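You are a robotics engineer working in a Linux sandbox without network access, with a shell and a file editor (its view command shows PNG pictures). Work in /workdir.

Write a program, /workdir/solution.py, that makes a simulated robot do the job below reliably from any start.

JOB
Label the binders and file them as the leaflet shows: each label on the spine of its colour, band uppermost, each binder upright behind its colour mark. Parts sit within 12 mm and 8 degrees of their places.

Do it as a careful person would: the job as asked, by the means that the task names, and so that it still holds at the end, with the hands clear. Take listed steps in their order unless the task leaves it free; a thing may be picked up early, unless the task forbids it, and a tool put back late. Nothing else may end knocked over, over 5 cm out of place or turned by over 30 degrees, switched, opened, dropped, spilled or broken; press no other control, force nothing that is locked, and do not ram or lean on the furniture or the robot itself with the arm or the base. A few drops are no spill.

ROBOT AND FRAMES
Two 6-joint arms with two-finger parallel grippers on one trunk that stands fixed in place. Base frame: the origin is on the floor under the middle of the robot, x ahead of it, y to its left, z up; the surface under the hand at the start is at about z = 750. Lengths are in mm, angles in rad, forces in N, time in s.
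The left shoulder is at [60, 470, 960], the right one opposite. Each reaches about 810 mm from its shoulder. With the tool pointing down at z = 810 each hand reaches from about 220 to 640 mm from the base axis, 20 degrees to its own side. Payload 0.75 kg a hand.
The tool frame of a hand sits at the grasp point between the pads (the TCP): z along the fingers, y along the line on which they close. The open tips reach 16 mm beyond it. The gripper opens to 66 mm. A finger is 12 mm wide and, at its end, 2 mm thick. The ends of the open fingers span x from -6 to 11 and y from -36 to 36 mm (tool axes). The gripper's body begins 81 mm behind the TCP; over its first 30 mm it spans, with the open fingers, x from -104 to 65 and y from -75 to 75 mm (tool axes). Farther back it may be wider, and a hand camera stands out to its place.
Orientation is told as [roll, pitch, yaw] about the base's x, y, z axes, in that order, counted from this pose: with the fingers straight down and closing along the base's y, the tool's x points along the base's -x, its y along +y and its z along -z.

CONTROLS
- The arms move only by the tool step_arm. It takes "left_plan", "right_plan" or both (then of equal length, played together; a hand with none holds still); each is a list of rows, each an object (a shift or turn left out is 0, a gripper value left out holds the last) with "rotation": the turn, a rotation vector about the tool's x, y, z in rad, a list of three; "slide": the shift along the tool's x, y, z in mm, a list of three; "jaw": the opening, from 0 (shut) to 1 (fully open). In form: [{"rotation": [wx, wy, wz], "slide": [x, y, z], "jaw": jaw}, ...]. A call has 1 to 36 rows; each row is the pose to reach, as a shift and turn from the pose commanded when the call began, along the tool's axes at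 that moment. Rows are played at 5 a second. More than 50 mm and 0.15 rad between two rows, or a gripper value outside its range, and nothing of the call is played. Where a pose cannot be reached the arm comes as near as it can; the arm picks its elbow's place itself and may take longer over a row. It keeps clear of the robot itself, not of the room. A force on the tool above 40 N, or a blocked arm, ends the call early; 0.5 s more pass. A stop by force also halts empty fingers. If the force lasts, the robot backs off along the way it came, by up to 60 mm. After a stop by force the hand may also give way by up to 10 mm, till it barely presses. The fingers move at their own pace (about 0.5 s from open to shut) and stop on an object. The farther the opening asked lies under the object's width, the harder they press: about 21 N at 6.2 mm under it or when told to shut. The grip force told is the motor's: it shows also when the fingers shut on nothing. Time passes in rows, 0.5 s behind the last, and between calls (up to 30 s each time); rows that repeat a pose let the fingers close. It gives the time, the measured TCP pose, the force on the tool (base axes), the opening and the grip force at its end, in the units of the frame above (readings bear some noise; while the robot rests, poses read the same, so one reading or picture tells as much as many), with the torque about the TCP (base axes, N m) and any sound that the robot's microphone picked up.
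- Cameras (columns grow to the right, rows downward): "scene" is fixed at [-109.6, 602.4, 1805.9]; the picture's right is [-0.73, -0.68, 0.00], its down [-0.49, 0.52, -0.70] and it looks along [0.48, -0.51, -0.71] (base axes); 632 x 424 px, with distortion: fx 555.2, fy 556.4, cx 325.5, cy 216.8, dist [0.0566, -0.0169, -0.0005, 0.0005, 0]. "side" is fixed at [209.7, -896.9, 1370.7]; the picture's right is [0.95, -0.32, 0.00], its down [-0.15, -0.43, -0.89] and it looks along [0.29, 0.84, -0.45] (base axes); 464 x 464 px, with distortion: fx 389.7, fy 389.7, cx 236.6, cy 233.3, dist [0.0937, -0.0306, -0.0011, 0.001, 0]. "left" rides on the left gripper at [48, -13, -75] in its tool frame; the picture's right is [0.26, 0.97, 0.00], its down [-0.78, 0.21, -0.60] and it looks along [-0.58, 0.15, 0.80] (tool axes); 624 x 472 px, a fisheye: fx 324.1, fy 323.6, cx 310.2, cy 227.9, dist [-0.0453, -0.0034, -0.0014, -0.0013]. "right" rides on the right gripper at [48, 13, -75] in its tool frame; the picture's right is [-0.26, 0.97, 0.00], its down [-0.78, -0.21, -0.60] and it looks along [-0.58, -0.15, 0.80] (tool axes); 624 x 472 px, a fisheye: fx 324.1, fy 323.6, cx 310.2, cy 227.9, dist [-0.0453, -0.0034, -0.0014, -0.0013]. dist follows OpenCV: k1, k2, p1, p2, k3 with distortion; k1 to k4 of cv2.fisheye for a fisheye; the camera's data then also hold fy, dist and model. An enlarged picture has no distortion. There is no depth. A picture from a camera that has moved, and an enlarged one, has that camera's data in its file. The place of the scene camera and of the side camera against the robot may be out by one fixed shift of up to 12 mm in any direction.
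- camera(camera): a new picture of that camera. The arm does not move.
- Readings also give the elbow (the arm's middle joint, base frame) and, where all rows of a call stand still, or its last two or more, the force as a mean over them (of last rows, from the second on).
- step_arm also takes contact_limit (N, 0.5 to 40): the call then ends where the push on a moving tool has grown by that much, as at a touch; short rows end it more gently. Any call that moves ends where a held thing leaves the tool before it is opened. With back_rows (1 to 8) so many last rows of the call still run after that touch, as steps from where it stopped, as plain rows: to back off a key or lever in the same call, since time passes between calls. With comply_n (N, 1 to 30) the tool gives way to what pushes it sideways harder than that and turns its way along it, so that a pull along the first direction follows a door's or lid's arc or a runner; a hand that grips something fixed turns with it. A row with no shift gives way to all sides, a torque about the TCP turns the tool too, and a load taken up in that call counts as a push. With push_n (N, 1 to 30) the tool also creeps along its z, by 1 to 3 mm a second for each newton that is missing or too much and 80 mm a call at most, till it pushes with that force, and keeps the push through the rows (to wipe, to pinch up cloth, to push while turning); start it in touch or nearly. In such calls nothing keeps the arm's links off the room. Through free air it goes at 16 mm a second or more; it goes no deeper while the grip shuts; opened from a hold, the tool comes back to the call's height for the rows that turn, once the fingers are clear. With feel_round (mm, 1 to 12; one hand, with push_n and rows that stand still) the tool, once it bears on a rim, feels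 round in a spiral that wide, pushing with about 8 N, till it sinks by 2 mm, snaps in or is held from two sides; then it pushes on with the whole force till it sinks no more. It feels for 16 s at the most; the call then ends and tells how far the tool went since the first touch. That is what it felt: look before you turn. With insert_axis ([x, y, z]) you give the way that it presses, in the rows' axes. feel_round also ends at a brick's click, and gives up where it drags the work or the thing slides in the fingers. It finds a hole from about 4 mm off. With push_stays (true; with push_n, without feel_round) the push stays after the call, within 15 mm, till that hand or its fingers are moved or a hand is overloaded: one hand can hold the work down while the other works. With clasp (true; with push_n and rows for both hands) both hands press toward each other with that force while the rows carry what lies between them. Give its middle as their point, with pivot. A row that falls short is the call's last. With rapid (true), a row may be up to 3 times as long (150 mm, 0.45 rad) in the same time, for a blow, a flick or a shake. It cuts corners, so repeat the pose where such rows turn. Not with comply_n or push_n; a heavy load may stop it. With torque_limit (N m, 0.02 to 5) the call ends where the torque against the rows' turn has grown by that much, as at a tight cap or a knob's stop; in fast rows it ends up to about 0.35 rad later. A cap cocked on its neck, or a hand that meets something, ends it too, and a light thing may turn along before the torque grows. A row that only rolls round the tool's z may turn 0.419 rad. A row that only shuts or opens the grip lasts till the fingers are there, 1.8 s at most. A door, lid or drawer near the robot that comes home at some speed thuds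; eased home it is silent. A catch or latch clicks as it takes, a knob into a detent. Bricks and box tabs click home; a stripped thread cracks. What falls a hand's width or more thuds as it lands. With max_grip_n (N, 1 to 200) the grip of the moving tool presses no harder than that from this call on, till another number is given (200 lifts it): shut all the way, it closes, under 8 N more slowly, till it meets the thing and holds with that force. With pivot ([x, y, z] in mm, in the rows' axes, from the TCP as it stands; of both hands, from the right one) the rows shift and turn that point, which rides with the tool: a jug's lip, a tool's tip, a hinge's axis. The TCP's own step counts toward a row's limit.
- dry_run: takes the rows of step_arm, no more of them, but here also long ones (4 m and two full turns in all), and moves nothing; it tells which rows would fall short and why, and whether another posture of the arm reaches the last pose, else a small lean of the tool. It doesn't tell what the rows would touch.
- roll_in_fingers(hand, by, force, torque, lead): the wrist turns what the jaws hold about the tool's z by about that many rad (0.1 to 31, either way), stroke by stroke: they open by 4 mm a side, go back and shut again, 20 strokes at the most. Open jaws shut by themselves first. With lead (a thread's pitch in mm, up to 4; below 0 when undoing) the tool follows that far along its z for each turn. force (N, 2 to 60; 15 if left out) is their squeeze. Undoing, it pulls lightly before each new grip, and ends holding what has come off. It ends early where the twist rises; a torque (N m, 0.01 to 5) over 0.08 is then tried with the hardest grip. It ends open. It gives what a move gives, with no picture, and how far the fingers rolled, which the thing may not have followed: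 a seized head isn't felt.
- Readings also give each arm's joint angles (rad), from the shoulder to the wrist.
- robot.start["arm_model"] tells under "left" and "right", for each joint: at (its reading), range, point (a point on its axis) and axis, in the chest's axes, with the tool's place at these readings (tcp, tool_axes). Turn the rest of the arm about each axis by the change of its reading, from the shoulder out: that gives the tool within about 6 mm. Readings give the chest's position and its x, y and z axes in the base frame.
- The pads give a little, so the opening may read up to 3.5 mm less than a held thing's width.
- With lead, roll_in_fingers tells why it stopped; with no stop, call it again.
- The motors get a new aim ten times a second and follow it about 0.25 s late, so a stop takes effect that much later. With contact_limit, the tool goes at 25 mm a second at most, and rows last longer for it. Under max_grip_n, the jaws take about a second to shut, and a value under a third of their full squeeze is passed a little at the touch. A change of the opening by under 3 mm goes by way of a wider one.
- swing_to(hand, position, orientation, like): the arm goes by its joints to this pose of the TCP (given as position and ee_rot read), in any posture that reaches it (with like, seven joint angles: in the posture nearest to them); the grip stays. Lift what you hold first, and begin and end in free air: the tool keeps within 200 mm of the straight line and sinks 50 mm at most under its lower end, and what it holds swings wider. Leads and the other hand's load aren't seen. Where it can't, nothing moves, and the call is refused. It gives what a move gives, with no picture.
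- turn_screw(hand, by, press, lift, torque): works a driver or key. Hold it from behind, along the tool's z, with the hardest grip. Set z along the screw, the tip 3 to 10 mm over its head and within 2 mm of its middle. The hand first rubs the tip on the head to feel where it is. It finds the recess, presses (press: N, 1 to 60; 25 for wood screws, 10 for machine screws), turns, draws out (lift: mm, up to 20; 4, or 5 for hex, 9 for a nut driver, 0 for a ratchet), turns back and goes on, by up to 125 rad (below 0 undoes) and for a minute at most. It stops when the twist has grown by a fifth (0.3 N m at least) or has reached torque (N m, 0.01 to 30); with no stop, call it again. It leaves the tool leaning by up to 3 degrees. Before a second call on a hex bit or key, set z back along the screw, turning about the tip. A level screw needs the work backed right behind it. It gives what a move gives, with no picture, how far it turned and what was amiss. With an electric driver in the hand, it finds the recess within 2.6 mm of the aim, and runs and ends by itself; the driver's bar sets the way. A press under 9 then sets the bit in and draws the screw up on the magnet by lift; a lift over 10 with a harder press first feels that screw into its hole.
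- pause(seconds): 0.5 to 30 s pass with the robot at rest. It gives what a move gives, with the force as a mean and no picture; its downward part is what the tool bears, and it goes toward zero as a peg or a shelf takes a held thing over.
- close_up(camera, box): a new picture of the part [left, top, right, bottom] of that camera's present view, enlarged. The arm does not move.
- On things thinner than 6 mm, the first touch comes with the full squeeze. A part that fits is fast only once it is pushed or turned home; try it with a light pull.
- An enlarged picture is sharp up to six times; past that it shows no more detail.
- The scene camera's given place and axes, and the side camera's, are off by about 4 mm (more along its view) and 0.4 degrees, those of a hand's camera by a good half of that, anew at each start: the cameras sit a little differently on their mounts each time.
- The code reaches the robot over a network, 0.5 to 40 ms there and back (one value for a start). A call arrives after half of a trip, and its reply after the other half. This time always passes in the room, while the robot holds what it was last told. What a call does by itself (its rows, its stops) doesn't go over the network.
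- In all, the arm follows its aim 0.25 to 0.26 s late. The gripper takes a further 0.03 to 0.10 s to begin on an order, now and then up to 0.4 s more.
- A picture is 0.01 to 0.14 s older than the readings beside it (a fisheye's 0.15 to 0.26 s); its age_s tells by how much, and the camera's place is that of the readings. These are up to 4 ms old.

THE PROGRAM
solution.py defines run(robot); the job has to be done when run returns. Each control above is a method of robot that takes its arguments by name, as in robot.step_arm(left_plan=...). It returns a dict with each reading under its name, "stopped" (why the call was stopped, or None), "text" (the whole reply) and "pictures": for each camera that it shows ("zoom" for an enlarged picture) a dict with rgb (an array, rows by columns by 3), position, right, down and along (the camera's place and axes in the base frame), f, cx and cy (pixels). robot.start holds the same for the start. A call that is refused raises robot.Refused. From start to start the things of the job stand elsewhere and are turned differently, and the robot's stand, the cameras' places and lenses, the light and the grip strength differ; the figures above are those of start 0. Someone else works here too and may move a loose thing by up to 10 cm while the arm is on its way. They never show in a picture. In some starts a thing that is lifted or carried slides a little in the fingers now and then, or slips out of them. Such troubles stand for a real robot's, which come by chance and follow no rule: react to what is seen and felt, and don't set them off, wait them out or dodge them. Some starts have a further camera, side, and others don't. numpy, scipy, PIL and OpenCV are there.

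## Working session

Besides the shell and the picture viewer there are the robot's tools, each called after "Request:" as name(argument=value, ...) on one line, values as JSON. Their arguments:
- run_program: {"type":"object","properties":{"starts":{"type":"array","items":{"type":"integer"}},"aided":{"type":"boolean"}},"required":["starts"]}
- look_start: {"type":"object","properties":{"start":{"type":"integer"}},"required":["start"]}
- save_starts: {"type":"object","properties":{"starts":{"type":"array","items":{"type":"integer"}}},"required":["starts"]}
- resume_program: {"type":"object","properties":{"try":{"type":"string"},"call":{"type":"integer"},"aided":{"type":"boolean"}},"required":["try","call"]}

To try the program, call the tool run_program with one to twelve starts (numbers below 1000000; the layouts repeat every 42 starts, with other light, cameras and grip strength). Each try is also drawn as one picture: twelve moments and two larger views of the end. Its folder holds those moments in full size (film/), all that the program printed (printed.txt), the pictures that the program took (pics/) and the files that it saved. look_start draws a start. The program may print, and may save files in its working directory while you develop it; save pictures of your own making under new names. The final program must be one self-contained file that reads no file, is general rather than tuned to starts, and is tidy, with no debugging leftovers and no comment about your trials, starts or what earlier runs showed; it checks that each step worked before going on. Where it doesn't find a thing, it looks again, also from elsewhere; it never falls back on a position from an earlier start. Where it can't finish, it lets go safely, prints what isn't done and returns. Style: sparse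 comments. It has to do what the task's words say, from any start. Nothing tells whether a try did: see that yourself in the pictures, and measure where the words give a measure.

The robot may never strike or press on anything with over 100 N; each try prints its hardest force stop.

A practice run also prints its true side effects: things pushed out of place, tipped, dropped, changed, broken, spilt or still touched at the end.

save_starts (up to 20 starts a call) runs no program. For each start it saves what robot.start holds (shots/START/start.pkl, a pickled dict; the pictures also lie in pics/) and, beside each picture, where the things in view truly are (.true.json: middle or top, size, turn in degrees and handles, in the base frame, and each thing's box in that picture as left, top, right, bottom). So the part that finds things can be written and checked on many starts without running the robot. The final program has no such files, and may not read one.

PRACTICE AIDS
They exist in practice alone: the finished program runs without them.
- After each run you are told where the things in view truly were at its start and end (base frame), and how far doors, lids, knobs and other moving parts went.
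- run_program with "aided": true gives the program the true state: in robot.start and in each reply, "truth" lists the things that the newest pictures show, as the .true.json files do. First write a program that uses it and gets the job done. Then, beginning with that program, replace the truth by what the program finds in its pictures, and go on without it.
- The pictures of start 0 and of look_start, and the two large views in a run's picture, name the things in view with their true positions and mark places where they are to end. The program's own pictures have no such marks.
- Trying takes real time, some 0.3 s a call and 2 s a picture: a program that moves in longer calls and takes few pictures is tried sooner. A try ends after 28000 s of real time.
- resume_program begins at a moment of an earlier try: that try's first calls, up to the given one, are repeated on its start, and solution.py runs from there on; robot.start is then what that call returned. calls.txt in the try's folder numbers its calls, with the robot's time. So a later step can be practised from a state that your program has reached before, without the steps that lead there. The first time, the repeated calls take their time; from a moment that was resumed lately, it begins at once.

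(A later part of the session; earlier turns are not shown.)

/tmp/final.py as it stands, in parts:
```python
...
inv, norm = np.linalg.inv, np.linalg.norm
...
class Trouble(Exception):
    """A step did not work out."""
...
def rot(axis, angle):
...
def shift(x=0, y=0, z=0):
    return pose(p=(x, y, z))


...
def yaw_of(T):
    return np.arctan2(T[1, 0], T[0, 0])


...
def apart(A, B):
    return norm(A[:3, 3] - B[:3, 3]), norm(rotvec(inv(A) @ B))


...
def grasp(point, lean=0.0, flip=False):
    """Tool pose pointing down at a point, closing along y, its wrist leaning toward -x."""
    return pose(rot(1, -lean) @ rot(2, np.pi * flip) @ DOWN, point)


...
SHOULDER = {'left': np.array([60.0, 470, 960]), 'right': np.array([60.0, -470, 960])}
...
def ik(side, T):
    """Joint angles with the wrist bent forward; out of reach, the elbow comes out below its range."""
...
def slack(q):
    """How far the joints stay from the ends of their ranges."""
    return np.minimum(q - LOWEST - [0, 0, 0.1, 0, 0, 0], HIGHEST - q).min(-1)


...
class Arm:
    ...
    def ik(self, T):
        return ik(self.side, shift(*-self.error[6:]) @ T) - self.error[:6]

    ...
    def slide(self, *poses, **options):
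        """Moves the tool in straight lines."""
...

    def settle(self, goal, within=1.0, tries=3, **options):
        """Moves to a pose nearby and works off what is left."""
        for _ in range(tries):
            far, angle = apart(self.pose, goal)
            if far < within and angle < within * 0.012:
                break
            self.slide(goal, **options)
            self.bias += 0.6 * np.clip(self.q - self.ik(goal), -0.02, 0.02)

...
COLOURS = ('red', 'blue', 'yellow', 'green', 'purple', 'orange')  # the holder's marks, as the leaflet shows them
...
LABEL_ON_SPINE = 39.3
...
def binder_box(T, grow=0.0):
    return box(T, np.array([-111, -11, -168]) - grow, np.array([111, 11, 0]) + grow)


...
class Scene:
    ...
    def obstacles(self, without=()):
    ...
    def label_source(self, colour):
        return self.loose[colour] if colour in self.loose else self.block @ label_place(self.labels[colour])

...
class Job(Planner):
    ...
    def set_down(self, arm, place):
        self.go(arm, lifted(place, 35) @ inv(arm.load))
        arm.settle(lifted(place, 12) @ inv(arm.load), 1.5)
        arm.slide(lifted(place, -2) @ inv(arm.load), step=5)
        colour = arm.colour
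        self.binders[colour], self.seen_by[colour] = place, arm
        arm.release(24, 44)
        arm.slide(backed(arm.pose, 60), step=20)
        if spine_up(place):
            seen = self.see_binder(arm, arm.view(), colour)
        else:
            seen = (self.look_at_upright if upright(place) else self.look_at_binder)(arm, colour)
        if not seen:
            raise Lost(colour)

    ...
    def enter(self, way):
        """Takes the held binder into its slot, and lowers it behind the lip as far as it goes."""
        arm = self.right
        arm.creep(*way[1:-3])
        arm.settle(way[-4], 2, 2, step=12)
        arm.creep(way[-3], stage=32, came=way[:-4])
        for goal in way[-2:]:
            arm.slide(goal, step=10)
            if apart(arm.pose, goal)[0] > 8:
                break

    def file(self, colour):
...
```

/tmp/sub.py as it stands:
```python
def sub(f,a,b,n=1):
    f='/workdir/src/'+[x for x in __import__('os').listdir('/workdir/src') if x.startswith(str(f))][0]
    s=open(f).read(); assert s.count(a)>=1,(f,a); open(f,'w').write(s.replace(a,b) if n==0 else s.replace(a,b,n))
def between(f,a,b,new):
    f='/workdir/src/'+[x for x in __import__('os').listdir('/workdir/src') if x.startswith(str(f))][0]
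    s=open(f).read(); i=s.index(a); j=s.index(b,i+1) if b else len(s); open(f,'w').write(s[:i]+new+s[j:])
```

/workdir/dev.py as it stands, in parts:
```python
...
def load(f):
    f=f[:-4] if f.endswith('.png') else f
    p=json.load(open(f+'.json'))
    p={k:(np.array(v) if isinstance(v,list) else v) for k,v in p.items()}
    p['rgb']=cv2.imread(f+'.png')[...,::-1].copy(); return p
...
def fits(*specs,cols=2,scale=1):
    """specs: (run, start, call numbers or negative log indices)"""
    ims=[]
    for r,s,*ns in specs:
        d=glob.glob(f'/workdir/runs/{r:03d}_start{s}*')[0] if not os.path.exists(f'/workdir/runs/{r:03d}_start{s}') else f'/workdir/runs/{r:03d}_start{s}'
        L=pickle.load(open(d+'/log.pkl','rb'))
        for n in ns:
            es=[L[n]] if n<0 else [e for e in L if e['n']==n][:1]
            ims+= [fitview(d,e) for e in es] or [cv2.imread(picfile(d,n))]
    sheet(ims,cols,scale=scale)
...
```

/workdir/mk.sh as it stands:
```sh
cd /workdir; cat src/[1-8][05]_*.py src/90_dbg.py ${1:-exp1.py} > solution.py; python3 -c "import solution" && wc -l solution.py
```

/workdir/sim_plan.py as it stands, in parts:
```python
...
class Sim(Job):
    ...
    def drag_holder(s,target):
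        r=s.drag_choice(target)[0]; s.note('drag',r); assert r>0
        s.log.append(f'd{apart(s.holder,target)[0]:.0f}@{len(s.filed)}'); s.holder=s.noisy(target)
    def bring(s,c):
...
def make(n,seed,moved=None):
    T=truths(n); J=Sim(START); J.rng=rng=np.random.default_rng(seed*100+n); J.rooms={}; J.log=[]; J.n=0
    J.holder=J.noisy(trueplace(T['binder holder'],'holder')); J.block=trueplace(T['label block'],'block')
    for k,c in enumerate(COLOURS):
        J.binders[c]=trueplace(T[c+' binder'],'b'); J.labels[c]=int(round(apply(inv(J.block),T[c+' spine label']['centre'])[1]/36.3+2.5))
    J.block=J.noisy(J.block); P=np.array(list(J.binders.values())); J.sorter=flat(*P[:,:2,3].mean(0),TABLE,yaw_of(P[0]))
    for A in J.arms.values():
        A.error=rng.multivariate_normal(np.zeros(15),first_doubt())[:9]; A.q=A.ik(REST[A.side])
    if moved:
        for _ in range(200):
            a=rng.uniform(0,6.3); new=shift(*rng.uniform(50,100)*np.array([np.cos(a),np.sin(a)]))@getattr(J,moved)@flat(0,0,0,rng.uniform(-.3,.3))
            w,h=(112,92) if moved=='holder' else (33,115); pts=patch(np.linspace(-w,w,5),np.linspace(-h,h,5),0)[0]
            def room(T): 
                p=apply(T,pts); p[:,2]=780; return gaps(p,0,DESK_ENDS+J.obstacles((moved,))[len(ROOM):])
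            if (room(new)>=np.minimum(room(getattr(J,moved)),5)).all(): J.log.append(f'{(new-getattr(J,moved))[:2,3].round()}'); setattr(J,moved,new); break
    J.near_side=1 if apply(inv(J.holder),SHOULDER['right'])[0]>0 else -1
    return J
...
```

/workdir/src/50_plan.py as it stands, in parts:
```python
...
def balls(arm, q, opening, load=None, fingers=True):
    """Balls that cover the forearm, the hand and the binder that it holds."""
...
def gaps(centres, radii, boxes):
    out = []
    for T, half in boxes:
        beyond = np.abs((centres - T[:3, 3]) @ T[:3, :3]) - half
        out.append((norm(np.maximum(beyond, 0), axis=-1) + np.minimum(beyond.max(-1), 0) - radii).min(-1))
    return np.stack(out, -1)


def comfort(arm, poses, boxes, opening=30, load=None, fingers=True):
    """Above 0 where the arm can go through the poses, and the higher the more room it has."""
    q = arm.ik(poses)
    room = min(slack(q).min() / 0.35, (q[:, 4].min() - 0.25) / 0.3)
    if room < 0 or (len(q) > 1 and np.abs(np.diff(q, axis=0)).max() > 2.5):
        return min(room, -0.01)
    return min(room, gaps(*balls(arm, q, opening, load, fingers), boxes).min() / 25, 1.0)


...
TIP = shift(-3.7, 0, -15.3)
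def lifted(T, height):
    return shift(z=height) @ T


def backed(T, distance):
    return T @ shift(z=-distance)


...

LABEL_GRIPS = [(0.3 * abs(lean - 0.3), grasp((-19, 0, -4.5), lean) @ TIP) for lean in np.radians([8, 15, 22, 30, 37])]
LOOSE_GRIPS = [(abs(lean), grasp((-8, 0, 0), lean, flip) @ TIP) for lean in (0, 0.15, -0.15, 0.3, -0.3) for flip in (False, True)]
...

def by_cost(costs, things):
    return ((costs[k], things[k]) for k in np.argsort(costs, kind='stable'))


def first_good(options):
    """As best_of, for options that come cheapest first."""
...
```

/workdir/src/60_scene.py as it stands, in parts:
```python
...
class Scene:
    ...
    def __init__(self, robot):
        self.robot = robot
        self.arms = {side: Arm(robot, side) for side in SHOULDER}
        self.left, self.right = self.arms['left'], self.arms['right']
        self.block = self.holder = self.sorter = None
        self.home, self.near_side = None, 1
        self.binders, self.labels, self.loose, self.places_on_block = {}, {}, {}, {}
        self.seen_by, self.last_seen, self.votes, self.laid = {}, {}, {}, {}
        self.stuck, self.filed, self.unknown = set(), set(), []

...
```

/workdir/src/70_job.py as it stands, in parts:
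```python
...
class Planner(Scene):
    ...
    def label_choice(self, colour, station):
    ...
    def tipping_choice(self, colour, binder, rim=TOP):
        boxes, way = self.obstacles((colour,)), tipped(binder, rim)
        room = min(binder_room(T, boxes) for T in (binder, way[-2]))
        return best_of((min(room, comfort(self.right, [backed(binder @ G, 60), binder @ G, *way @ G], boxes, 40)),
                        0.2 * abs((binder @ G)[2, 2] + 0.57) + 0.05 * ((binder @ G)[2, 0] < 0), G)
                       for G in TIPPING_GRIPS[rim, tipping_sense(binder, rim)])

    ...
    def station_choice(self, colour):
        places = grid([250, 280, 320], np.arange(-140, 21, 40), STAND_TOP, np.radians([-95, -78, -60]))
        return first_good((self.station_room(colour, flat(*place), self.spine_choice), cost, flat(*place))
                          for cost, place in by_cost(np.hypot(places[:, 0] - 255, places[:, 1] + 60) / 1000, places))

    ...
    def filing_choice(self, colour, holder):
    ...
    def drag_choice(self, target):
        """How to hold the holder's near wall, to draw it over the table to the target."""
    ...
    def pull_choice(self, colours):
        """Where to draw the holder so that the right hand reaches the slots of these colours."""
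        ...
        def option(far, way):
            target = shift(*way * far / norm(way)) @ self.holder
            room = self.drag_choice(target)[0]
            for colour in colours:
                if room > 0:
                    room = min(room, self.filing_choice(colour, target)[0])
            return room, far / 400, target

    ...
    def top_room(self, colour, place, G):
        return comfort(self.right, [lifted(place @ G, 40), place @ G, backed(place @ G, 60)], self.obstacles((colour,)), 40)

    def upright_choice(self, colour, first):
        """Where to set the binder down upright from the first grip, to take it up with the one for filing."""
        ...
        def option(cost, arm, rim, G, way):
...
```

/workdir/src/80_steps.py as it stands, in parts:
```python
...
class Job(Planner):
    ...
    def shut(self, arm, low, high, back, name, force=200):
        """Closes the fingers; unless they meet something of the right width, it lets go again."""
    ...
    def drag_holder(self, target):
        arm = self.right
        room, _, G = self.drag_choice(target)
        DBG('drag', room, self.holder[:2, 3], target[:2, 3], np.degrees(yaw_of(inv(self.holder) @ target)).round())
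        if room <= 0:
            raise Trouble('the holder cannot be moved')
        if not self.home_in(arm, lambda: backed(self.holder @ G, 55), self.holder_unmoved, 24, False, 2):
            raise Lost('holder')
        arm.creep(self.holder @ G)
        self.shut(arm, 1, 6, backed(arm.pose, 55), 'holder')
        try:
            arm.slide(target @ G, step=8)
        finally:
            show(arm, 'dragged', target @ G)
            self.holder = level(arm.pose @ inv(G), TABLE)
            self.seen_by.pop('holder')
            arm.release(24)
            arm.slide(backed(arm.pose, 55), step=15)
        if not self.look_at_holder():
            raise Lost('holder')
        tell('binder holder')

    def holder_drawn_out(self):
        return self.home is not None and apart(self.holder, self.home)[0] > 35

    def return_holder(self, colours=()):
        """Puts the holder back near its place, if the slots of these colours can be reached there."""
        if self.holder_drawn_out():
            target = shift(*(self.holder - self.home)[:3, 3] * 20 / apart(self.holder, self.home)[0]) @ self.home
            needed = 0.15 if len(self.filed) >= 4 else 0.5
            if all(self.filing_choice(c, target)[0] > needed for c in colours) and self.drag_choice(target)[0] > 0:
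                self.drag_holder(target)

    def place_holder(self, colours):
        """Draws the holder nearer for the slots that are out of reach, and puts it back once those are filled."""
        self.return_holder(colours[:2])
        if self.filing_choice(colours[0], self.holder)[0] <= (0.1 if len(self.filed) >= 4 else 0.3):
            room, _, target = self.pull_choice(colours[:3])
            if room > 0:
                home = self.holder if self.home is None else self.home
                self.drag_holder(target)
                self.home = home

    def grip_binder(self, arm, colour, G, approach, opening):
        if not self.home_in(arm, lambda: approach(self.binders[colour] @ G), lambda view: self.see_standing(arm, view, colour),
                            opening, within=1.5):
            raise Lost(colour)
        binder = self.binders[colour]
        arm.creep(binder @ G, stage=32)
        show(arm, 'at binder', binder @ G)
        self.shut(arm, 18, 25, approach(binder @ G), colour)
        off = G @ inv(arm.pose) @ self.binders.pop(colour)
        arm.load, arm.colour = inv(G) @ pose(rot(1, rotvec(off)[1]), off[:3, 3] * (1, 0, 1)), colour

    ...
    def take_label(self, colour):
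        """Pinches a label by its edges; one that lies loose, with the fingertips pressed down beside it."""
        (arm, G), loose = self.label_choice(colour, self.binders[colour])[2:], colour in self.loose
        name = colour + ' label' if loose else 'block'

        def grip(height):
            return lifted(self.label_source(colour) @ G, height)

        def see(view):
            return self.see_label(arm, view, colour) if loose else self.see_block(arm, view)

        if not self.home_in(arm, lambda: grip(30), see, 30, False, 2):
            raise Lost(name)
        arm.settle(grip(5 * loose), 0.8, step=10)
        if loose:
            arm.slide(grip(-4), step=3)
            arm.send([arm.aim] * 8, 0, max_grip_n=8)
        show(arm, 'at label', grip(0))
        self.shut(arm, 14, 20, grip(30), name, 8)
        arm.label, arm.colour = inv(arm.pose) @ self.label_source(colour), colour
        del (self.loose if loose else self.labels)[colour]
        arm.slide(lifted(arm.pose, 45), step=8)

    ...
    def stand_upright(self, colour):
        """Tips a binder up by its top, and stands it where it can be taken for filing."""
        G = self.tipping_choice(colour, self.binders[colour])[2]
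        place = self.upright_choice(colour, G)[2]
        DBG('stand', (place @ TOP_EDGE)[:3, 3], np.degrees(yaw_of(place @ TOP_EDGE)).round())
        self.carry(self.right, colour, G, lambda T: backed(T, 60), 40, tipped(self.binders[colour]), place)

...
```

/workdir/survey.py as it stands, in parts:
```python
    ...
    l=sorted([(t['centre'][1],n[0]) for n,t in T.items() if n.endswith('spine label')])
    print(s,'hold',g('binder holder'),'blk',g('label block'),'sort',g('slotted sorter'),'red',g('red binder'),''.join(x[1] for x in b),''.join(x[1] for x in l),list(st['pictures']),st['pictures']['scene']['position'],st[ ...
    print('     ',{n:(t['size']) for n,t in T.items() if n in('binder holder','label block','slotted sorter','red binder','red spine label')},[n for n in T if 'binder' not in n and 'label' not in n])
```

```bash
cd /workdir && cat > /tmp/p2.py <<'E'
import sys; sys.path.insert(0,'/workdir')
from sim_plan import *
for n,seed in ((10,0),(10,1),(23,1),(38,1)):
    J=make(n,seed); print(n,'block',J.block[:2,3],np.degrees(yaw_of(J.block)).round())
    B=dict(J.binders)
    for c in COLOURS[::J.near_side]:
        r,_,st=J.station_choice(c)
        if r<0.3:
            boxes=J.obstacles((c,)); print(' ',c,round(r,2),st[:2,3],J.label_source(c)[:2,3])
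            for arm in J.arms.values():
              for _,G in LABEL_GRIPS:
                s,t=J.label_source(c)@G,st@shift(LABEL_ON_SPINE)@G; out=[]
                for P,f,bx in (([s,lifted(s,45)],False,boxes+[binder_box(st)]),([t,lifted(t,50)],True,boxes)):
                    q=arm.ik(P); g=gaps(*balls(arm,q,30,None,f),bx).min(0); out+=[round(float(slack(q).min()),2),round(float(q[:,4].min()),2),int(g.argmin()),round(g.min())]
                if out[0]>-.15: print('    ',arm.side,out)
        del J.labels[c]; del J.binders[c]; J.filed.add(c)
E
python3 /tmp/p2.py
```

```text
10 block [504.1 -82. ] -33.0
  red -0.01 [ 280. -100.] [512.4 -22.5]
     left [0.22, 1.01, 18, -6, 0.21, 1.25, 1, 110]
     left [0.32, 0.75, 18, -9, 0.5, 1.0, 1, 109]
     left [0.37, 0.54, 18, -12, 0.57, 0.82, 1, 109]
10 block [502.9 -86.3] -33.0
  red -0.01 [ 280. -100.] [511.3 -26.8]
     left [0.21, 1.0, 18, -1, 0.23, 1.22, 1, 110]
     left [0.32, 0.73, 18, -5, 0.51, 0.98, 1, 109]
     left [0.38, 0.53, 18, -8, 0.57, 0.8, 1, 109]
23 block [ 512.8 -149.3] 3.0
  green -0.17 [250. -60.] [ 491.7 -241.1]
     right [0.67, 0.82, 16, -4, 0.23, 1.39, 1, 91]
     right [0.51, 0.66, 16, -9, 0.21, 1.54, 1, 91]
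     right [0.37, 0.52, 16, -6, 0.2, 1.69, 1, 91]
     right [0.24, 0.39, 16, -9, 0.18, 1.87, 1, 91]
     right [0.21, 0.36, 16, -4, 0.03, 2.03, 1, 91]
38 block [413.7 -51.4] -29.0
  green 0.12 [250.  20.] [ 347.6 -118.5]
     left [-0.13, 1.36, 22, -7, 0.75, 1.06, 1, 91]
     left [0.2, 1.1, 22, -16, 0.75, 0.9, 1, 91]
     left [0.29, 0.9, 22, -25, 0.59, 0.74, 1, 91]
     left [0.33, 0.77, 22, -32, 0.47, 0.62, 1, 91]
     right [0.69, 0.96, 22, 3, 0.25, 1.6, 1, 91]
     right [0.69, 0.97, 22, -7, 0.19, 1.81, 1, 91]
     right [0.67, 1.0, 22, -16, -0.18, 2.08, 1, 91]
     right [0.64, 1.05, 22, -25, -0.33, 2.36, 1, 84]
     right [0.6, 1.11, 22, -32, -0.44, 2.51, 1, 78]
```

```bash
cd /workdir && cat > /tmp/e6.py <<'E'
exec(open('/tmp/sub.py').read())
sub(50,"LABEL_GRIPS = [(0.3 * abs(lean - 0.3), grasp((-19, 0, -4.5), lean) @ TIP) for lean in np.radians([8, 15, 22, 30, 37])]",
"""LABEL_GRIPS = [(0.3 * abs(lean - 0.3) + 0.35 * flip, grasp((-19, 0, -4.5), lean, flip) @ TIP)
               for lean in np.radians([2, 8, 15, 22, 30, 37]) for flip in (False, True)]""")
between(80,"    def holder_drawn_out(","    def grip_binder(",'''    def holder_drawn_out(self):
        return self.home is not None and apart(self.holder, self.home)[0] > 33

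    def return_holder(self, colours=()):
        """Puts the holder back near its place, if the slots of these colours can be reached there with some to spare."""
        if self.holder_drawn_out():
            way = (self.holder - self.home)[:3, 3] / apart(self.holder, self.home)[0]
            target, beyond = (shift(*far * way) @ self.home for far in (18, 8))
            needed = 0.15 if len(self.filed) >= 4 else 0.5
            reached = len(colours) < 2 or all(self.filing_choice(c, T)[0] > needed for c in colours for T in (target, beyond))
            if reached and self.drag_choice(target)[0] > 0:
                self.drag_holder(target)

    def place_holder(self, colours):
        """Draws the holder nearer for the slots that are out of reach, and puts it back once those are filled."""
        if len(self.filed) > self.filed_when_drawn:
            self.return_holder(colours[:2])
        room = self.filing_choice(colours[0], self.holder)[0]
        if room <= (0.1 if len(self.filed) >= 4 else 0.3):
            better, _, target = self.pull_choice(colours[:3])
            if better > max(room, 0):
                self.home, self.filed_when_drawn = self.holder if self.home is None else self.home, len(self.filed)
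                self.drag_holder(target)
            elif room <= 0:
                raise Trouble(f'the {colours[0]} slot is out of reach')

''')
sub(60,"self.home, self.near_side = None, 1","self.home, self.near_side, self.filed_when_drawn = None, 1, 0")
E
python3 /tmp/e6.py; python3 /tmp/p2.py | head -30; export OMP_NUM_THREADS=1 OPENBLAS_NUM_THREADS=1; for s in 0 1 2 3; do python3 sim_plan.py $s - 2 32; done
```

```text
10 block [504.1 -82. ] -33.0
  red -0.01 [ 280. -100.] [512.4 -22.5]
     left [0.1, 1.26, 18, -8, -0.18, 1.49, 1, 110]
     left [0.22, 1.01, 18, -6, 0.21, 1.25, 1, 110]
     left [0.21, 0.98, 18, -11, 0.32, 1.21, 1, 109]
     left [0.32, 0.75, 18, -9, 0.5, 1.0, 1, 109]
     left [0.3, 0.72, 18, -14, 0.52, 0.98, 18, 90]
     left [0.37, 0.54, 18, -12, 0.57, 0.82, 1, 109]
     left [0.37, 0.52, 18, -17, 0.58, 0.8, 18, 75]
10 block [502.9 -86.3] -33.0
  red -0.01 [ 280. -100.] [511.3 -26.8]
     left [0.07, 1.25, 18, -4, -0.17, 1.46, 1, 110]
     left [0.21, 1.0, 18, -1, 0.23, 1.22, 1, 110]
     left [0.25, 0.96, 18, -7, 0.34, 1.19, 1, 109]
     left [0.32, 0.73, 18, -5, 0.51, 0.98, 1, 109]
     left [0.34, 0.7, 18, -10, 0.52, 0.95, 18, 90]
     left [0.38, 0.53, 18, -8, 0.57, 0.8, 1, 109]
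     left [0.35, 0.5, 18, -13, 0.59, 0.78, 18, 75]
23 block [ 512.8 -149.3] 3.0
38 block [413.7 -51.4] -29.0
2 21 d150@0 d136@4
32 20 d135@0 d126@4
2 20 d150@0 d135@4
32 20 d135@0 d115@4
2 17 d150@0 d137@4
32 19 d135@0 d114@4
2 21 d150@0 d136@4
32 17 d135@0 d114@4
```

```bash
cd /workdir && cat > /tmp/e7.py <<'E'
exec(open('/tmp/sub.py').read())
sub(80,"""                self.home, self.filed_when_drawn = self.holder if self.home is None else self.home, len(self.filed)
                self.drag_holder(target)
""","""                self.drag_holder(target)
                self.filed_when_drawn = len(self.filed)
""")
sub(80,"""        self.shut(arm, 1, 6, backed(arm.pose, 55), 'holder')
""","""        self.shut(arm, 1, 6, backed(arm.pose, 55), 'holder')
        if self.home is None:
            self.home = self.holder
""")
sub(80,"""        G = self.tipping_choice(colour, self.binders[colour])[2]
        place = self.upright_choice(colour, G)[2]
""","""        G, = chosen(self.tipping_choice(colour, self.binders[colour]), f'tip the {colour} binder')
        place, = chosen(self.upright_choice(colour, G), f'stand the {colour} binder upright')
""")
sub(80,"""        (arm, G), loose = self.label_choice(colour, self.binders[colour])[2:], colour in self.loose
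""","""        arm, G = chosen(self.label_choice(colour, self.binders[colour]), f'take the {colour} label', -0.5)
        loose = colour in self.loose
""")
sub(50,"def by_cost(",'''def chosen(option, purpose, least=-0.15):
    if option[0] < least:
        raise Trouble(f'there is no room to {purpose}')
    return option[2:]


def by_cost(''')
E
python3 /tmp/e7.py
sed -i "s/s.log.append(f'd{apart/s.home=s.holder if s.home is None else s.home; s.log.append(f'd{apart/" sim_plan.py
export OMP_NUM_THREADS=1 OPENBLAS_NUM_THREADS=1; (python3 sim_plan.py 2 holder > /tmp/s0.txt &  python3 sim_plan.py 3 block > /tmp/s1.txt; wait); paste -d'|' /tmp/s0.txt /tmp/s1.txt
```

```text
0 2 [-60.  22.]|0 24 [-90.  38.] d60@0 d39@2 station=-0.14 label=-0.72
1 15 [-58.  55.] d60@0 d33@1 station=-0.09 label=-0.29|1 14 [-42.  43.] d90@0 d72@2
2 11 [-49. -17.] d90@0 d70@2|2 11 [  5. -54.] d150@0 d133@4
3 9 [-94. -25.]|3 20 [-88. -41.] d45@0 d30@1
4 24 [-60. -51.] d75@0 d58@2|4 20 [-10. -66.] d90@0 d61@2
5 1 [-33. -43.]|5 9 [ 18. -91.]
6 5 [-31. -88.]|6 5 [-30.  76.]
7 4 [-26. -61.]|7 8 [-79. -17.]
8 no truth 'label block'|8 no truth 'label block'
9 FAIL Trouble('the orange slot is out of reach') [-34. -61.]|9 27 [ 66. -65.] d30@0
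10 5 [-15.  55.] station=-0.01 label=-0.25|10 4 [-58.  13.]
11 6 [-71.  40.]|11 3 [-59. -48.]
12 11 [-40.  31.] d60@0 d41@2|12 20 [ -5. -58.] d105@0 d89@3
13 6 [-9. 92.]|13 1 [ 64. -30.]
14 6 [-28. -48.]|14 4 [ 20. -79.]
15 FAIL Trouble('the red slot is out of reach') [-72.  47.]|15 25 [-31. -47.] d120@0 d101@3
16 3 [ 41. -51.]|16 0 [12. 59.] station=-0.02 label=-0.26
17 9 [-71. -47.]|17 6 [-65. -29.]
18 3 [-45.  58.] station=-0.17 label=-0.32|18 24 [-61.  -2.] d75@0 d61@2
19 3 [-26. -59.]|19 18 [-9. 92.] d30@0 d16@1
20 9 [-30. -72.]|20 6 [-77. -25.]
21 2 [-96.   1.]|21 16 [-24.  52.] d75@0 d54@2
22 4 [ 4. 91.]|22 4 [-75.  18.]
23 8 [-96. -17.]|23 7 [-6. 93.]
24 6 [-33. -57.]|24 2 [60. 21.]
25 no truth 'label block'|25 no truth 'label block'
26 23 [-79.  40.] d60@0 d46@2 station=-0.06 label=-0.47|26 24 [ 50. -39.] d120@0 d107@3 station=-0.17 label=-0.27
27 5 [-64. -60.]|27 12 [65. 20.]
28 5 [-48.  16.]|28 2 [-16. -84.]
29 2 [-60. -14.]|29 7 [ 5. 77.] station=-0.17 label=-0.33
30 4 [-64.  25.]|30 8 [-30. -72.]
31 no truth 'label block'|31 no truth 'label block'
32 26 [-84.   6.] d60@0 d42@2 station=0.18 label=0.18|32 FAIL Trouble('the red slot is out of reach') [-10. -73.]
33 10 [-26. -64.]|33 12 [-79.   8.]
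34 3 [-55.  22.]|34 4 [-66.  30.]
35 4 [-39. -75.]|35 3 [-48.  49.]
36 1 [-22.  74.]|36 16 [ 12. -65.] d135@0 d122@3
37 7 [-57. -44.]|37 7 [ 43. -78.]
38 4 [-25. -83.]|38 3 [-77. -48.] station=-0.14 label=-0.95
39 9 [-48.  54.]|39 2 [63. 63.]
```

```bash
cd /workdir && cat > /tmp/m2.py <<'E'
import sys; sys.path.insert(0,'/workdir')
from dev import *
for d in sorted(glob.glob('/workdir/runs/0[2-5]*')):
    if not os.path.exists(d+'/log.pkl'): continue
    L=[e for e in pickle.load(open(d+'/log.pkl','rb')) if isinstance(e,dict) and e.get('true')]
    for name in ('binder holder','label block','slotted sorter','leaflet'):
        last=None
        for e in L:
            t=e['true'].get(name)
            if t and last and norm(np.subtract(t['centre'],last['centre']))>15: print(d[-11:],name,e['n'],last['centre'][:2],np.subtract(t['centre'],last['centre'])[:2],t['yaw']-last['yaw']); break
            last=t or last
E
python3 /tmp/m2.py; cat > /tmp/p3.py <<'E'
import sys; sys.path.insert(0,'/workdir')
from sim_plan import *
for n,seed,m in ((9,2,'holder'),(15,2,'holder'),(32,3,'block')):
    S=make(n,seed,m); print(n,S.holder[:2,3],np.degrees(yaw_of(S.holder)).round(),'block',S.block[:2,3],np.degrees(yaw_of(S.block)).round()); cs=COLOURS[::S.near_side][:3]
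    axis, straight = S.holder[:3, 0] * S.near_side, (SHOULDER['right'] - S.holder[:3, 3]) * (1, 1, 0)
    for far in range(0,220,50):
      for way in (axis, straight):
        target = shift(*way * far / norm(way)) @ S.holder
        print('  ',far,target[:2,3],round(S.drag_choice(target)[0],2),[round(float(S.filing_choice(c,target)[0]),2) for c in cs])
E
python3 /tmp/p3.py
```

```text
021_start13 binder holder 52 [521.0, -465.0] [-36. -46.] -1.0
/025_start1 binder holder 47 [563.0, -376.0] [-79. -20.] -1.0
/025_start2 binder holder 46 [607.0, -451.0] [-208.    5.] 0.0
025_start25 binder holder 47 [629.0, -521.0] [-123.    1.] -359.0
/025_start3 binder holder 44 [594.0, -431.0] [-26.  -8.] 0.0
/026_start1 binder holder 35 [563.0, -376.0] [48. 34.] -2.0
/026_start2 binder holder 43 [607.0, -453.0] [-116.   -2.] -1.0
026_start25 binder holder 49 [629.0, -521.0] [-128.    1.] 1.0
/026_start3 binder holder 47 [594.0, -431.0] [-27.  -8.] 0.0
029_start28 binder holder 20 [471.0, -312.0] [  2. -40.] -8.0
030_start28 binder holder 18 [471.0, -312.0] [ -1. -42.] -8.0
051_start42 binder holder 37 [564.0, -371.0] [-60.  -3.] -6.0
051_start46 binder holder 50 [613.0, -339.0] [-87.  -4.] 0.0
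054_start50 binder holder 46 [637.0, -385.0] [-25.  -4.] 0.0
054_start51 binder holder 20 [535.0, -440.0] [  3. -44.] -4.0
9 [ 500.2 -502.2] 7.0 block [470.4 -72.4] -13.0
   0 [ 500.2 -502.2] -0.33 [-0.24, 0.56, 0.7]
   0 [ 500.2 -502.2] -0.33 [-0.24, 0.56, 0.7]
   50 [ 450.6 -508.4] -0.56 [0.63, 0.7, 0.8]
   50 [ 450.3 -498.5] -0.33 [0.56, 0.67, 0.76]
   100 [ 400.9 -514.7] -0.68 [0.74, 0.85, 0.77]
   100 [ 400.4 -494.9] -0.33 [0.66, 0.76, 0.73]
   150 [ 351.3 -520.9] -0.33 [0.71, 0.8, 0.87]
   150 [ 350.6 -491.2] -0.33 [0.76, 0.74, 0.79]
   200 [ 301.7 -527.2] -1 [0.83, 0.88, 0.67]
   200 [ 300.7 -487.6] -1 [0.74, 0.78, 0.66]
15 [ 499.1 -310.7] -156.0 block [557.5 -67.3] -28.0
   0 [ 499.1 -310.7] 1 [-0.63, -0.41, 0.69]
   0 [ 499.1 -310.7] 1 [-0.63, -0.41, 0.69]
   50 [ 453.3 -330.7] -1 [0.13, 0.9, 1.0]
   50 [ 452.1 -327.8] -1 [0.38, 0.91, 1.0]
   100 [ 407.5 -350.7] -1 [1.0, 1.0, 1.0]
   100 [ 405.1 -344.8] -1 [1.0, 1.0, 1.0]
   150 [ 361.7 -370.7] -1 [1.0, 1.0, 1.0]
   150 [ 358.1 -361.9] -1 [1.0, 1.0, 1.0]
   200 [ 315.8 -390.7] -1 [1.0, 1.0, 1.0]
   200 [ 311.1 -378.9] -1 [1.0, 1.0, 1.0]
32 [ 592.7 -370.2] -160.0 block [ 495.4 -169.7] 30.0
   0 [ 592.7 -370.2] 1 [-1.92, -1.22, -0.56]
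   0 [ 592.7 -370.2] 1 [-1.92, -1.22, -0.56]
   50 [ 545.6 -386.9] -1 [-0.98, -0.48, 0.38]
   50 [ 543.6 -379.4] -1 [-0.98, -0.43, 0.4]
   100 [ 498.5 -403.7] -1 [-0.41, 0.68, 0.92]
   100 [ 494.4 -388.6] -1 [-0.41, 0.75, 0.91]
   150 [ 451.4 -420.4] -1 [0.65, 1.0, 1.0]
   150 [ 445.3 -397.8] -1 [0.72, 1.0, 1.0]
   200 [ 404.3 -437.2] -1 [0.91, 1.0, 1.0]
   200 [ 396.1 -407. ] -1 [1.0, 1.0, 1.0]
```

```bash
cd /workdir && cat > /tmp/e8.py <<'E'
exec(open('/tmp/sub.py').read())
between(70,"    def pull_choice(","    def top_room(",'''    def pull_choice(self, colours):
        """Where to draw the holder so that the right hand reaches the slots of these colours."""
        def option(cost, far, turn):
            target = self.holder @ shift(*rot(2, turn)[:, 0] * far * self.near_side)
            room = self.drag_choice(target)[0]
            for colour in colours:
                if room > 0:
                    room = min(room, self.filing_choice(colour, target)[0])
            return room, cost, target

        pulls = list(product(range(30, 220, 15), np.radians([0, 15, -15, 30, -30, 50, -50])))
        costs = [far / 400 + 0.12 * abs(turn) for far, turn in pulls]
        return first_good(option(cost, *pull) for cost, pull in by_cost(costs, pulls))

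''')
E
python3 /tmp/e8.py
sed -i "s/rng.uniform(50,100)/rng.uniform(40,75)/; s/rng.uniform(-.3,.3)/rng.uniform(-.2,.2)/; s/np.minimum(room(getattr(J,moved)),5)).all()/np.r_[5,-70,-40,np.full(len(room(new))-3,5)]).all()/" sim_plan.py
sed -i "s/    T=truths(n); J=Sim(START);/    T=truths(n); T.setdefault('label block',dict(centre=[*(np.mean([T[c+' spine label']['centre'][:2] for c in COLOURS],0)+25.3*rot(2,np.radians(T['red spine label']['yaw']+90))[:2,0]),780],yaw=T['red spine label']['yaw'])); J=Sim(START);/" sim_plan.py
export OMP_NUM_THREADS=1 OPENBLAS_NUM_THREADS=1; time (python3 sim_plan.py 4 holder > /tmp/s0.txt &  python3 sim_plan.py 5 holder > /tmp/s1.txt; wait); paste -d'|' /tmp/s0.txt /tmp/s1.txt | grep -e FAIL -e '=' -e '!!' -e truth
```

```text
10 4 [24. 37.] station=-0.01 label=-0.34|10 4 [-44.  42.] station=-0.01 label=-0.26
21 17 [-13.  60.] d60@0 d50@2 station=-0.01 label=-0.01|21 18 [23. 42.] d105@0 d85@3
23 0 [-6. 48.] station=-0.17 label=-0.94|23 2 [ 1. 42.] station=-0.03 label=-0.25
26 23 [-50. -12.] d45@0 d28@1|26 30 [-52.  40.] d75@0 d52@2 station=-0.02 label=-0.02
31 29 [-15.  38.] d30@0 station=-0.01 label=-0.01|31 19 [-6. 46.] d30@0 d16@1
35 4 [26. 53.] station=-0.07 label=-0.16|35 1 [-57. -33.]
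38 4 [ 37. -63.]|38 1 [-17.  51.] station=-0.06 label=-0.06
real	1m46.714s
user	3m27.908s
sys	0m0.117s
```

```bash
cd /workdir && cat > /tmp/e9.py <<'E'
exec(open('/tmp/sub.py').read())
sub(50,"        return min(room, -0.01)\n","        return min(room, 0) - 0.4\n")
E
python3 /tmp/e9.py; python3 - <<'E'
import glob,re
for d in sorted(glob.glob('/workdir/runs/05[14]*')):
    out=[]
    for l in open(d+'/dbg.txt'):
        m=re.match(r'down (\w) \S+ \[(.*?)\] e \[(.*?)\] (\S+) F \[(.*?)\]',l)
        if m:
            e=[float(x) for x in m[3].split()]; F=[float(x) for x in m[5].split()]
            out.append(f"{m[1]}{e[2]:.0f}"+(f"/{F[2]:.0f}" if e[2]>6 else ''))
    print(d[-11:],*out)
E
```

```text
051_start42 l-0 r3 r2 l0 r2 r4 l-1 r2 r2 l-2 r1 r3 l-0 r1 r-0 l1 r2 r1
051_start46 l2 r2 r4 l2 r4 r3 l2 r1 r2 l12/15 r3 r4 l2 r1 r4 l2 r-3 r4 r14/22 r2 r-0 r-1 r1
051_start48 l1 r2 r4 l1 r1 r6 l0 r2 r4 l1 r3 r5 l0 r2 r4 l0 r1 r3
051_start55 l8/12 r3 r4 l4 r3 r5 l0 r2 r3 l-0 r3 r2 l4 l1 r3 r2 l0 r1 r4
051_start58 l-1 r2 r3 l-2 r2 r1 l-1 r2 r1 l-2 r1 r1 l0 r0 r1 l1 r0 r2 r6 r1 r1 r0 r1 r1
051_start70 l4 r3 r-2 r1 l-1 r5 r-2 r-0 l-1 r5 r2 l-1 r4 r2 l1 r6/9 r-0 r3 l3 r3 r2 r-1 r16/27 r-0 r3 r-1 r13/22 r12/24 r8/14 r4 r2
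054_start50 l0 r2 r3 l0 r2 r2 l2 r2 r1 l2 r2 r3 l-0 r4 r3 l0 r3 r1
054_start51 l-0 r4 r2 l-0 r3 r1 l6 r-3 r2 l-0 r5 r1 l-1 r6/12 r1 l-0 r1 r2
054_start53 l-4 r2 r3 l-2 r3 r5 l-0 r1 r2 l-1 r2 r4 l-3 r2 r3 l-0 r3 r4
054_start54 l5 r2 l14/18 r2 l22/35 l0 l2
054_start70 l-1 r3 r-1 l-1 r4 r0 l3 r14/22 r1 l-1 r3 r2 l2 r3 r3 l3 r4 r1
```

```bash
cd /workdir && cat > /tmp/e10.py <<'E'
exec(open('/tmp/sub.py').read())
sub(80,"""        arm.settle(lifted(place, 12) @ inv(arm.load), 1.5)
        arm.slide(lifted(place, -2) @ inv(arm.load), step=5)
""","""        arm.settle(lifted(place, 24) @ inv(arm.load), 1.5)
        arm.lower(lifted(place, height) @ inv(arm.load) for height in (11, -2))
""")
sub(80,"""        for goal in way[-2:]:
            arm.slide(goal, step=10)
            if apart(arm.pose, goal)[0] > 8:
                break
""","""        arm.lower(way[-2:], step=10)
""")
sub(20,"""    def settle(self""",'''    def lower(self, poses, step=5):
        """Goes down pose by pose, till the load stands."""
        for goal in poses:
            self.slide(goal, step=step)
            if apart(self.pose, goal)[0] > 8:
                break

    def settle(self''')
E
python3 /tmp/e10.py; python3 strip.py /tmp/final.py; bash mk.sh; cp -r src src_v55
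```

```text
unused local model T
unused local model T
undefined set()
2393 lines; over 130: 24 ; semicolons []
2501 solution.py
```

Request:
run_program(starts=[54,56,57,65,80], aided=true)

```text
start 54: the program ran to its end; ended at 1080 s after 805 calls; force stops 0; side effects: none; picture: runs/055_start54/film.png
truly, at the start (base frame, mm): binder holder middle [562.0, -329.0, 845.0], turned 32.0 degrees; red binder middle [507.0, 346.0, 842.0], turned -82.0 degrees; red spine label middle [531.0, 74.0, 810.0], turned -111.0 degrees; blue binder middle [488.0, 477.0, 842.0], turned -82.0 degrees; blue spine label middle [493.0, -27.0, 810.0], turned -111.0 degrees; yellow binder middle [520.0, 259.0, 842.0], turned -82.0 degrees; yellow spine label middle [544.0, 108.0, 810.0], turned -111.0 degrees; green binder middle [495.0, 433.0, 842.0], turned -82.0 degrees; green spine label middle [480.0, -60.0, 810.0], turned -111.0 degrees; purple binder middle [514.0, 302.0, 842.0], turned -82.0 degrees; purple spine label middle [518.0, 41.0, 810.0], turned -111.0 degrees; orange binder middle [501.0, 390.0, 842.0], turned -82.0 degrees; orange spine label middle [505.0, 7.0, 810.0], turned -111.0 degrees; label block middle [536.0, 15.0, 780.0], turned -111.0 degrees; leaflet middle [698.0, 27.0, 889.0], turned -91.0 degrees; slotted sorter middle [504.0, 368.0, 775.0], turned -82.0 degrees
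truly, at the end (base frame, mm): binder holder middle [475.0, -383.0, 845.0], turned 32.0 degrees; red binder middle [397.0, -432.0, 867.0], turned 32.0 degrees; red spine label middle [442.0, -504.0, 905.0], turned 32.0 degrees; blue binder middle [430.0, -409.0, 867.0], turned 33.0 degrees; blue spine label middle [477.0, -480.0, 909.0], turned 33.0 degrees; yellow binder middle [461.0, -390.0, 867.0], turned 32.0 degrees; yellow spine label middle [507.0, -461.0, 905.0], turned 32.0 degrees; green binder middle [492.0, -368.0, 867.0], turned 33.0 degrees; green spine label middle [538.0, -438.0, 906.0], turned 33.0 degrees; purple binder middle [363.0, -45.0, 861.0], turned 41.0 degrees; purple spine label middle [419.0, -108.0, 899.0], turned 41.0 degrees; orange binder middle [558.0, -331.0, 867.0], turned 32.0 degrees; orange spine label middle [604.0, -402.0, 905.0], turned 32.0 degrees; slotted sorter middle [504.0, 368.0, 775.0], turned -82.0 degrees
truly, parts that move: clip box lid turns from 0 (shut) to 150 (open) degrees: -0 at the start, -0 to -0 on the way, -0 at the end
filed 5 the purple binder is not filed the holder is not back in its place
! 11 58 orange binder slipped out of the fin; 277 right arm does not reach there; 277 right arm does not reach there; 277 right arm does not reach there; 277 right arm does not reach there; 277 right arm does not reach there; 804 right arm does not reach there

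start 56: the program ran to its end; ended at 999 s after 749 calls; force stops 0; side effects: none; picture: runs/055_start56/film.png
truly, at the start (base frame, mm): binder holder middle [523.0, -378.0, 845.0], turned -24.0 degrees; red binder middle [461.0, 332.0, 842.0], turned -82.0 degrees; red spine label middle [528.0, 51.0, 810.0], turned -75.0 degrees; blue binder middle [444.0, 463.0, 842.0], turned -82.0 degrees; blue spine label middle [556.0, -54.0, 810.0], turned -75.0 degrees; yellow binder middle [473.0, 245.0, 842.0], turned -82.0 degrees; yellow spine label middle [519.0, 85.0, 810.0], turned -75.0 degrees; green binder middle [450.0, 419.0, 842.0], turned -82.0 degrees; green spine label middle [566.0, -89.0, 810.0], turned -75.0 degrees; purple binder middle [467.0, 288.0, 842.0], turned -82.0 degrees; purple spine label middle [538.0, 16.0, 810.0], turned -75.0 degrees; orange binder middle [455.0, 376.0, 842.0], turned -82.0 degrees; orange spine label middle [547.0, -19.0, 810.0], turned -75.0 degrees; slotted sorter middle [458.0, 354.0, 775.0], turned -82.0 degrees; label block middle [567.0, 5.0, 780.0], turned -75.0 degrees; paper cup middle [675.0, -618.0, 803.0], turned 90.0 degrees
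truly, at the end (base frame, mm): binder holder middle [523.0, -378.0, 845.0], turned -24.0 degrees; red binder middle [442.0, -337.0, 867.0], turned -23.0 degrees; red spine label middle [409.0, -414.0, 905.0], turned -23.0 degrees; blue binder middle [476.0, -353.0, 867.0], turned -24.0 degrees; blue spine label middle [441.0, -430.0, 902.0], turned -24.0 degrees; yellow binder middle [509.0, -367.0, 867.0], turned -23.0 degrees; yellow spine label middle [476.0, -445.0, 904.0], turned -23.0 degrees; green binder middle [541.0, -384.0, 867.0], turned -23.0 degrees; green spine label middle [507.0, -461.0, 904.0], turned -23.0 degrees; purple binder middle [577.0, -396.0, 867.0], turned -23.0 degrees; purple spine label middle [543.0, -473.0, 902.0], turned -23.0 degrees; orange binder middle [609.0, -415.0, 867.0], turned -22.0 degrees; orange spine label middle [577.0, -493.0, 904.0], turned -22.0 degrees; slotted sorter middle [458.0, 354.0, 775.0], turned -82.0 degrees
truly, parts that move: clip box lid turns from 0 (shut) to 150 (open) degrees: -0 at the start, -0 to -0 on the way, -0 at the end
filed 6

start 57: the program ran to its end; ended at 958 s after 777 calls; force stops 0; side effects: none; picture: runs/055_start57/film.png
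truly, at the start (base frame, mm): binder holder middle [570.0, -356.0, 845.0], turned -161.0 degrees; red binder middle [523.0, 293.0, 842.0], turned -84.0 degrees; red spine label middle [556.0, -3.0, 810.0], turned -116.0 degrees; blue binder middle [509.0, 424.0, 842.0], turned -84.0 degrees; blue spine label middle [509.0, -100.0, 810.0], turned -116.0 degrees; yellow binder middle [531.0, 205.0, 842.0], turned -84.0 degrees; yellow spine label middle [572.0, 29.0, 810.0], turned -116.0 degrees; green binder middle [514.0, 380.0, 842.0], turned -84.0 degrees; green spine label middle [494.0, -133.0, 810.0], turned -116.0 degrees; purple binder middle [527.0, 249.0, 842.0], turned -84.0 degrees; purple spine label middle [541.0, -36.0, 810.0], turned -116.0 degrees; orange binder middle [518.0, 337.0, 842.0], turned -84.0 degrees; orange spine label middle [525.0, -68.0, 810.0], turned -116.0 degrees; label block middle [556.0, -63.0, 780.0], turned -116.0 degrees; thumb cap middle [450.0, 790.0, 758.0], turned -90.0 degrees; lower shell middle [460.0, 603.0, 760.0], turned -90.0 degrees
truly, at the end (base frame, mm): binder holder middle [551.0, -374.0, 845.0], turned -162.0 degrees; red binder middle [639.0, -346.0, 867.0], turned -164.0 degrees; red spine label middle [613.0, -266.0, 903.0], turned -164.0 degrees; blue binder middle [604.0, -357.0, 867.0], turned -163.0 degrees; blue spine label middle [579.0, -277.0, 904.0], turned -163.0 degrees; yellow binder middle [571.0, -370.0, 867.0], turned -162.0 degrees; yellow spine label middle [544.0, -290.0, 903.0], turned -162.0 degrees; green binder middle [535.0, -380.0, 867.0], turned -162.0 degrees; green spine label middle [511.0, -299.0, 904.0], turned -162.0 degrees; purple binder middle [497.0, -390.0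, 867.0], turned -163.0 degrees; purple spine label middle [472.0, -310.0, 908.0], turned -163.0 degrees; orange binder middle [468.0, -406.0, 867.0], turned -162.0 degrees; orange spine label middle [443.0, -326.0, 904.0], turned -162.0 degrees
filed 6

start 65: the program ran to its end; ended at 937 s after 726 calls; force stops 0; side effects: none; picture: runs/055_start65/film.png
truly, at the start (base frame, mm): binder holder middle [525.0, -431.0, 845.0], turned -19.0 degrees; red binder middle [486.0, 211.0, 842.0], turned -68.0 degrees; red spine label middle [485.0, -100.0, 810.0], turned -88.0 degrees; blue binder middle [437.0, 333.0, 842.0], turned -68.0 degrees; blue spine label middle [489.0, -208.0, 810.0], turned -88.0 degrees; yellow binder middle [520.0, 130.0, 842.0], turned -68.0 degrees; yellow spine label middle [483.0, -64.0, 810.0], turned -88.0 degrees; green binder middle [453.0, 293.0, 842.0], turned -68.0 degrees; green spine label middle [491.0, -244.0, 810.0], turned -88.0 degrees; purple binder middle [503.0, 170.0, 842.0], turned -68.0 degrees; purple spine label middle [486.0, -136.0, 810.0], turned -88.0 degrees; orange binder middle [470.0, 252.0, 842.0], turned -68.0 degrees; orange spine label middle [488.0, -172.0, 810.0], turned -88.0 degrees; label block middle [512.0, -153.0, 780.0], turned -88.0 degrees; slotted sorter middle [478.0, 232.0, 775.0], turned -68.0 degrees; leaflet middle [706.0, -75.0, 889.0], turned -86.0 degrees
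truly, at the end (base frame, mm): binder holder middle [525.0, -431.0, 845.0], turned -19.0 degrees; red binder middle [440.0, -401.0, 867.0], turned -19.0 degrees; red spine label middle [412.0, -480.0, 906.0], turned -19.0 degrees; blue binder middle [474.0, -413.0, 867.0], turned -18.0 degrees; blue spine label middle [448.0, -493.0, 906.0], turned -18.0 degrees; yellow binder middle [510.0, -424.0, 867.0], turned -19.0 degrees; yellow spine label middle [484.0, -504.0, 904.0], turned -19.0 degrees; green binder middle [544.0, -439.0, 867.0], turned -18.0 degrees; green spine label middle [518.0, -519.0, 906.0], turned -18.0 degrees; purple binder middle [579.0, -450.0, 867.0], turned -18.0 degrees; purple spine label middle [552.0, -530.0, 905.0], turned -18.0 degrees; orange binder middle [612.0, -463.0, 867.0], turned -18.0 degrees; orange spine label middle [586.0, -543.0, 904.0], turned -18.0 degrees; lower shell middle [460.0, 503.0, 760.0], turned -90.0 degrees
truly, parts that move: clip box lid turns from 0 (shut) to 150 (open) degrees: -0 at the start, -0 to -0 on the way, -0 at the end
filed 6

start 80: the program ran to its end; ended at 978 s after 764 calls; force stops 0; side effects: none; picture: runs/055_start80/film.png
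truly, at the start (base frame, mm): binder holder middle [512.0, -327.0, 845.0], turned 96.0 degrees; red binder middle [492.0, 244.0, 842.0], turned -77.0 degrees; red spine label middle [423.0, 14.0, 810.0], turned -120.0 degrees; blue binder middle [462.0, 372.0, 842.0], turned -77.0 degrees; blue spine label middle [369.0, -79.0, 810.0], turned -120.0 degrees; yellow binder middle [512.0, 158.0, 842.0], turned -77.0 degrees; yellow spine label middle [441.0, 45.0, 810.0], turned -120.0 degrees; green binder middle [472.0, 329.0, 842.0], turned -77.0 degrees; green spine label middle [350.0, -111.0, 810.0], turned -120.0 degrees; purple binder middle [502.0, 201.0, 842.0], turned -77.0 degrees; purple spine label middle [405.0, -17.0, 810.0], turned -120.0 degrees; orange binder middle [482.0, 286.0, 842.0], turned -77.0 degrees; orange spine label middle [387.0, -48.0, 810.0], turned -120.0 degrees; label block middle [418.0, -46.0, 780.0], turned -120.0 degrees; slotted sorter middle [487.0, 265.0, 775.0], turned -77.0 degrees
truly, at the end (base frame, mm): binder holder middle [512.0, -327.0, 845.0], turned 96.0 degrees; red binder middle [526.0, -421.0, 867.0], turned 96.0 degrees; red spine label middle [610.0, -413.0, 906.0], turned 96.0 degrees; blue binder middle [521.0, -386.0, 867.0], turned 96.0 degrees; blue spine label middle [604.0, -377.0, 905.0], turned 96.0 degrees; yellow binder middle [518.0, -344.0, 867.0], turned 96.0 degrees; yellow spine label middle [602.0, -336.0, 904.0], turned 96.0 degrees; green binder middle [513.0, -308.0, 867.0], turned 96.0 degrees; green spine label middle [597.0, -300.0, 905.0], turned 96.0 degrees; purple binder middle [508.0, -268.0, 867.0], turned 96.0 degrees; purple spine label middle [592.0, -258.0, 904.0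], turned 96.0 degrees; orange binder middle [505.0, -234.0, 867.0], turned 98.0 degrees; orange spine label middle [588.0, -223.0, 906.0], turned 98.0 degrees
filed 6
```

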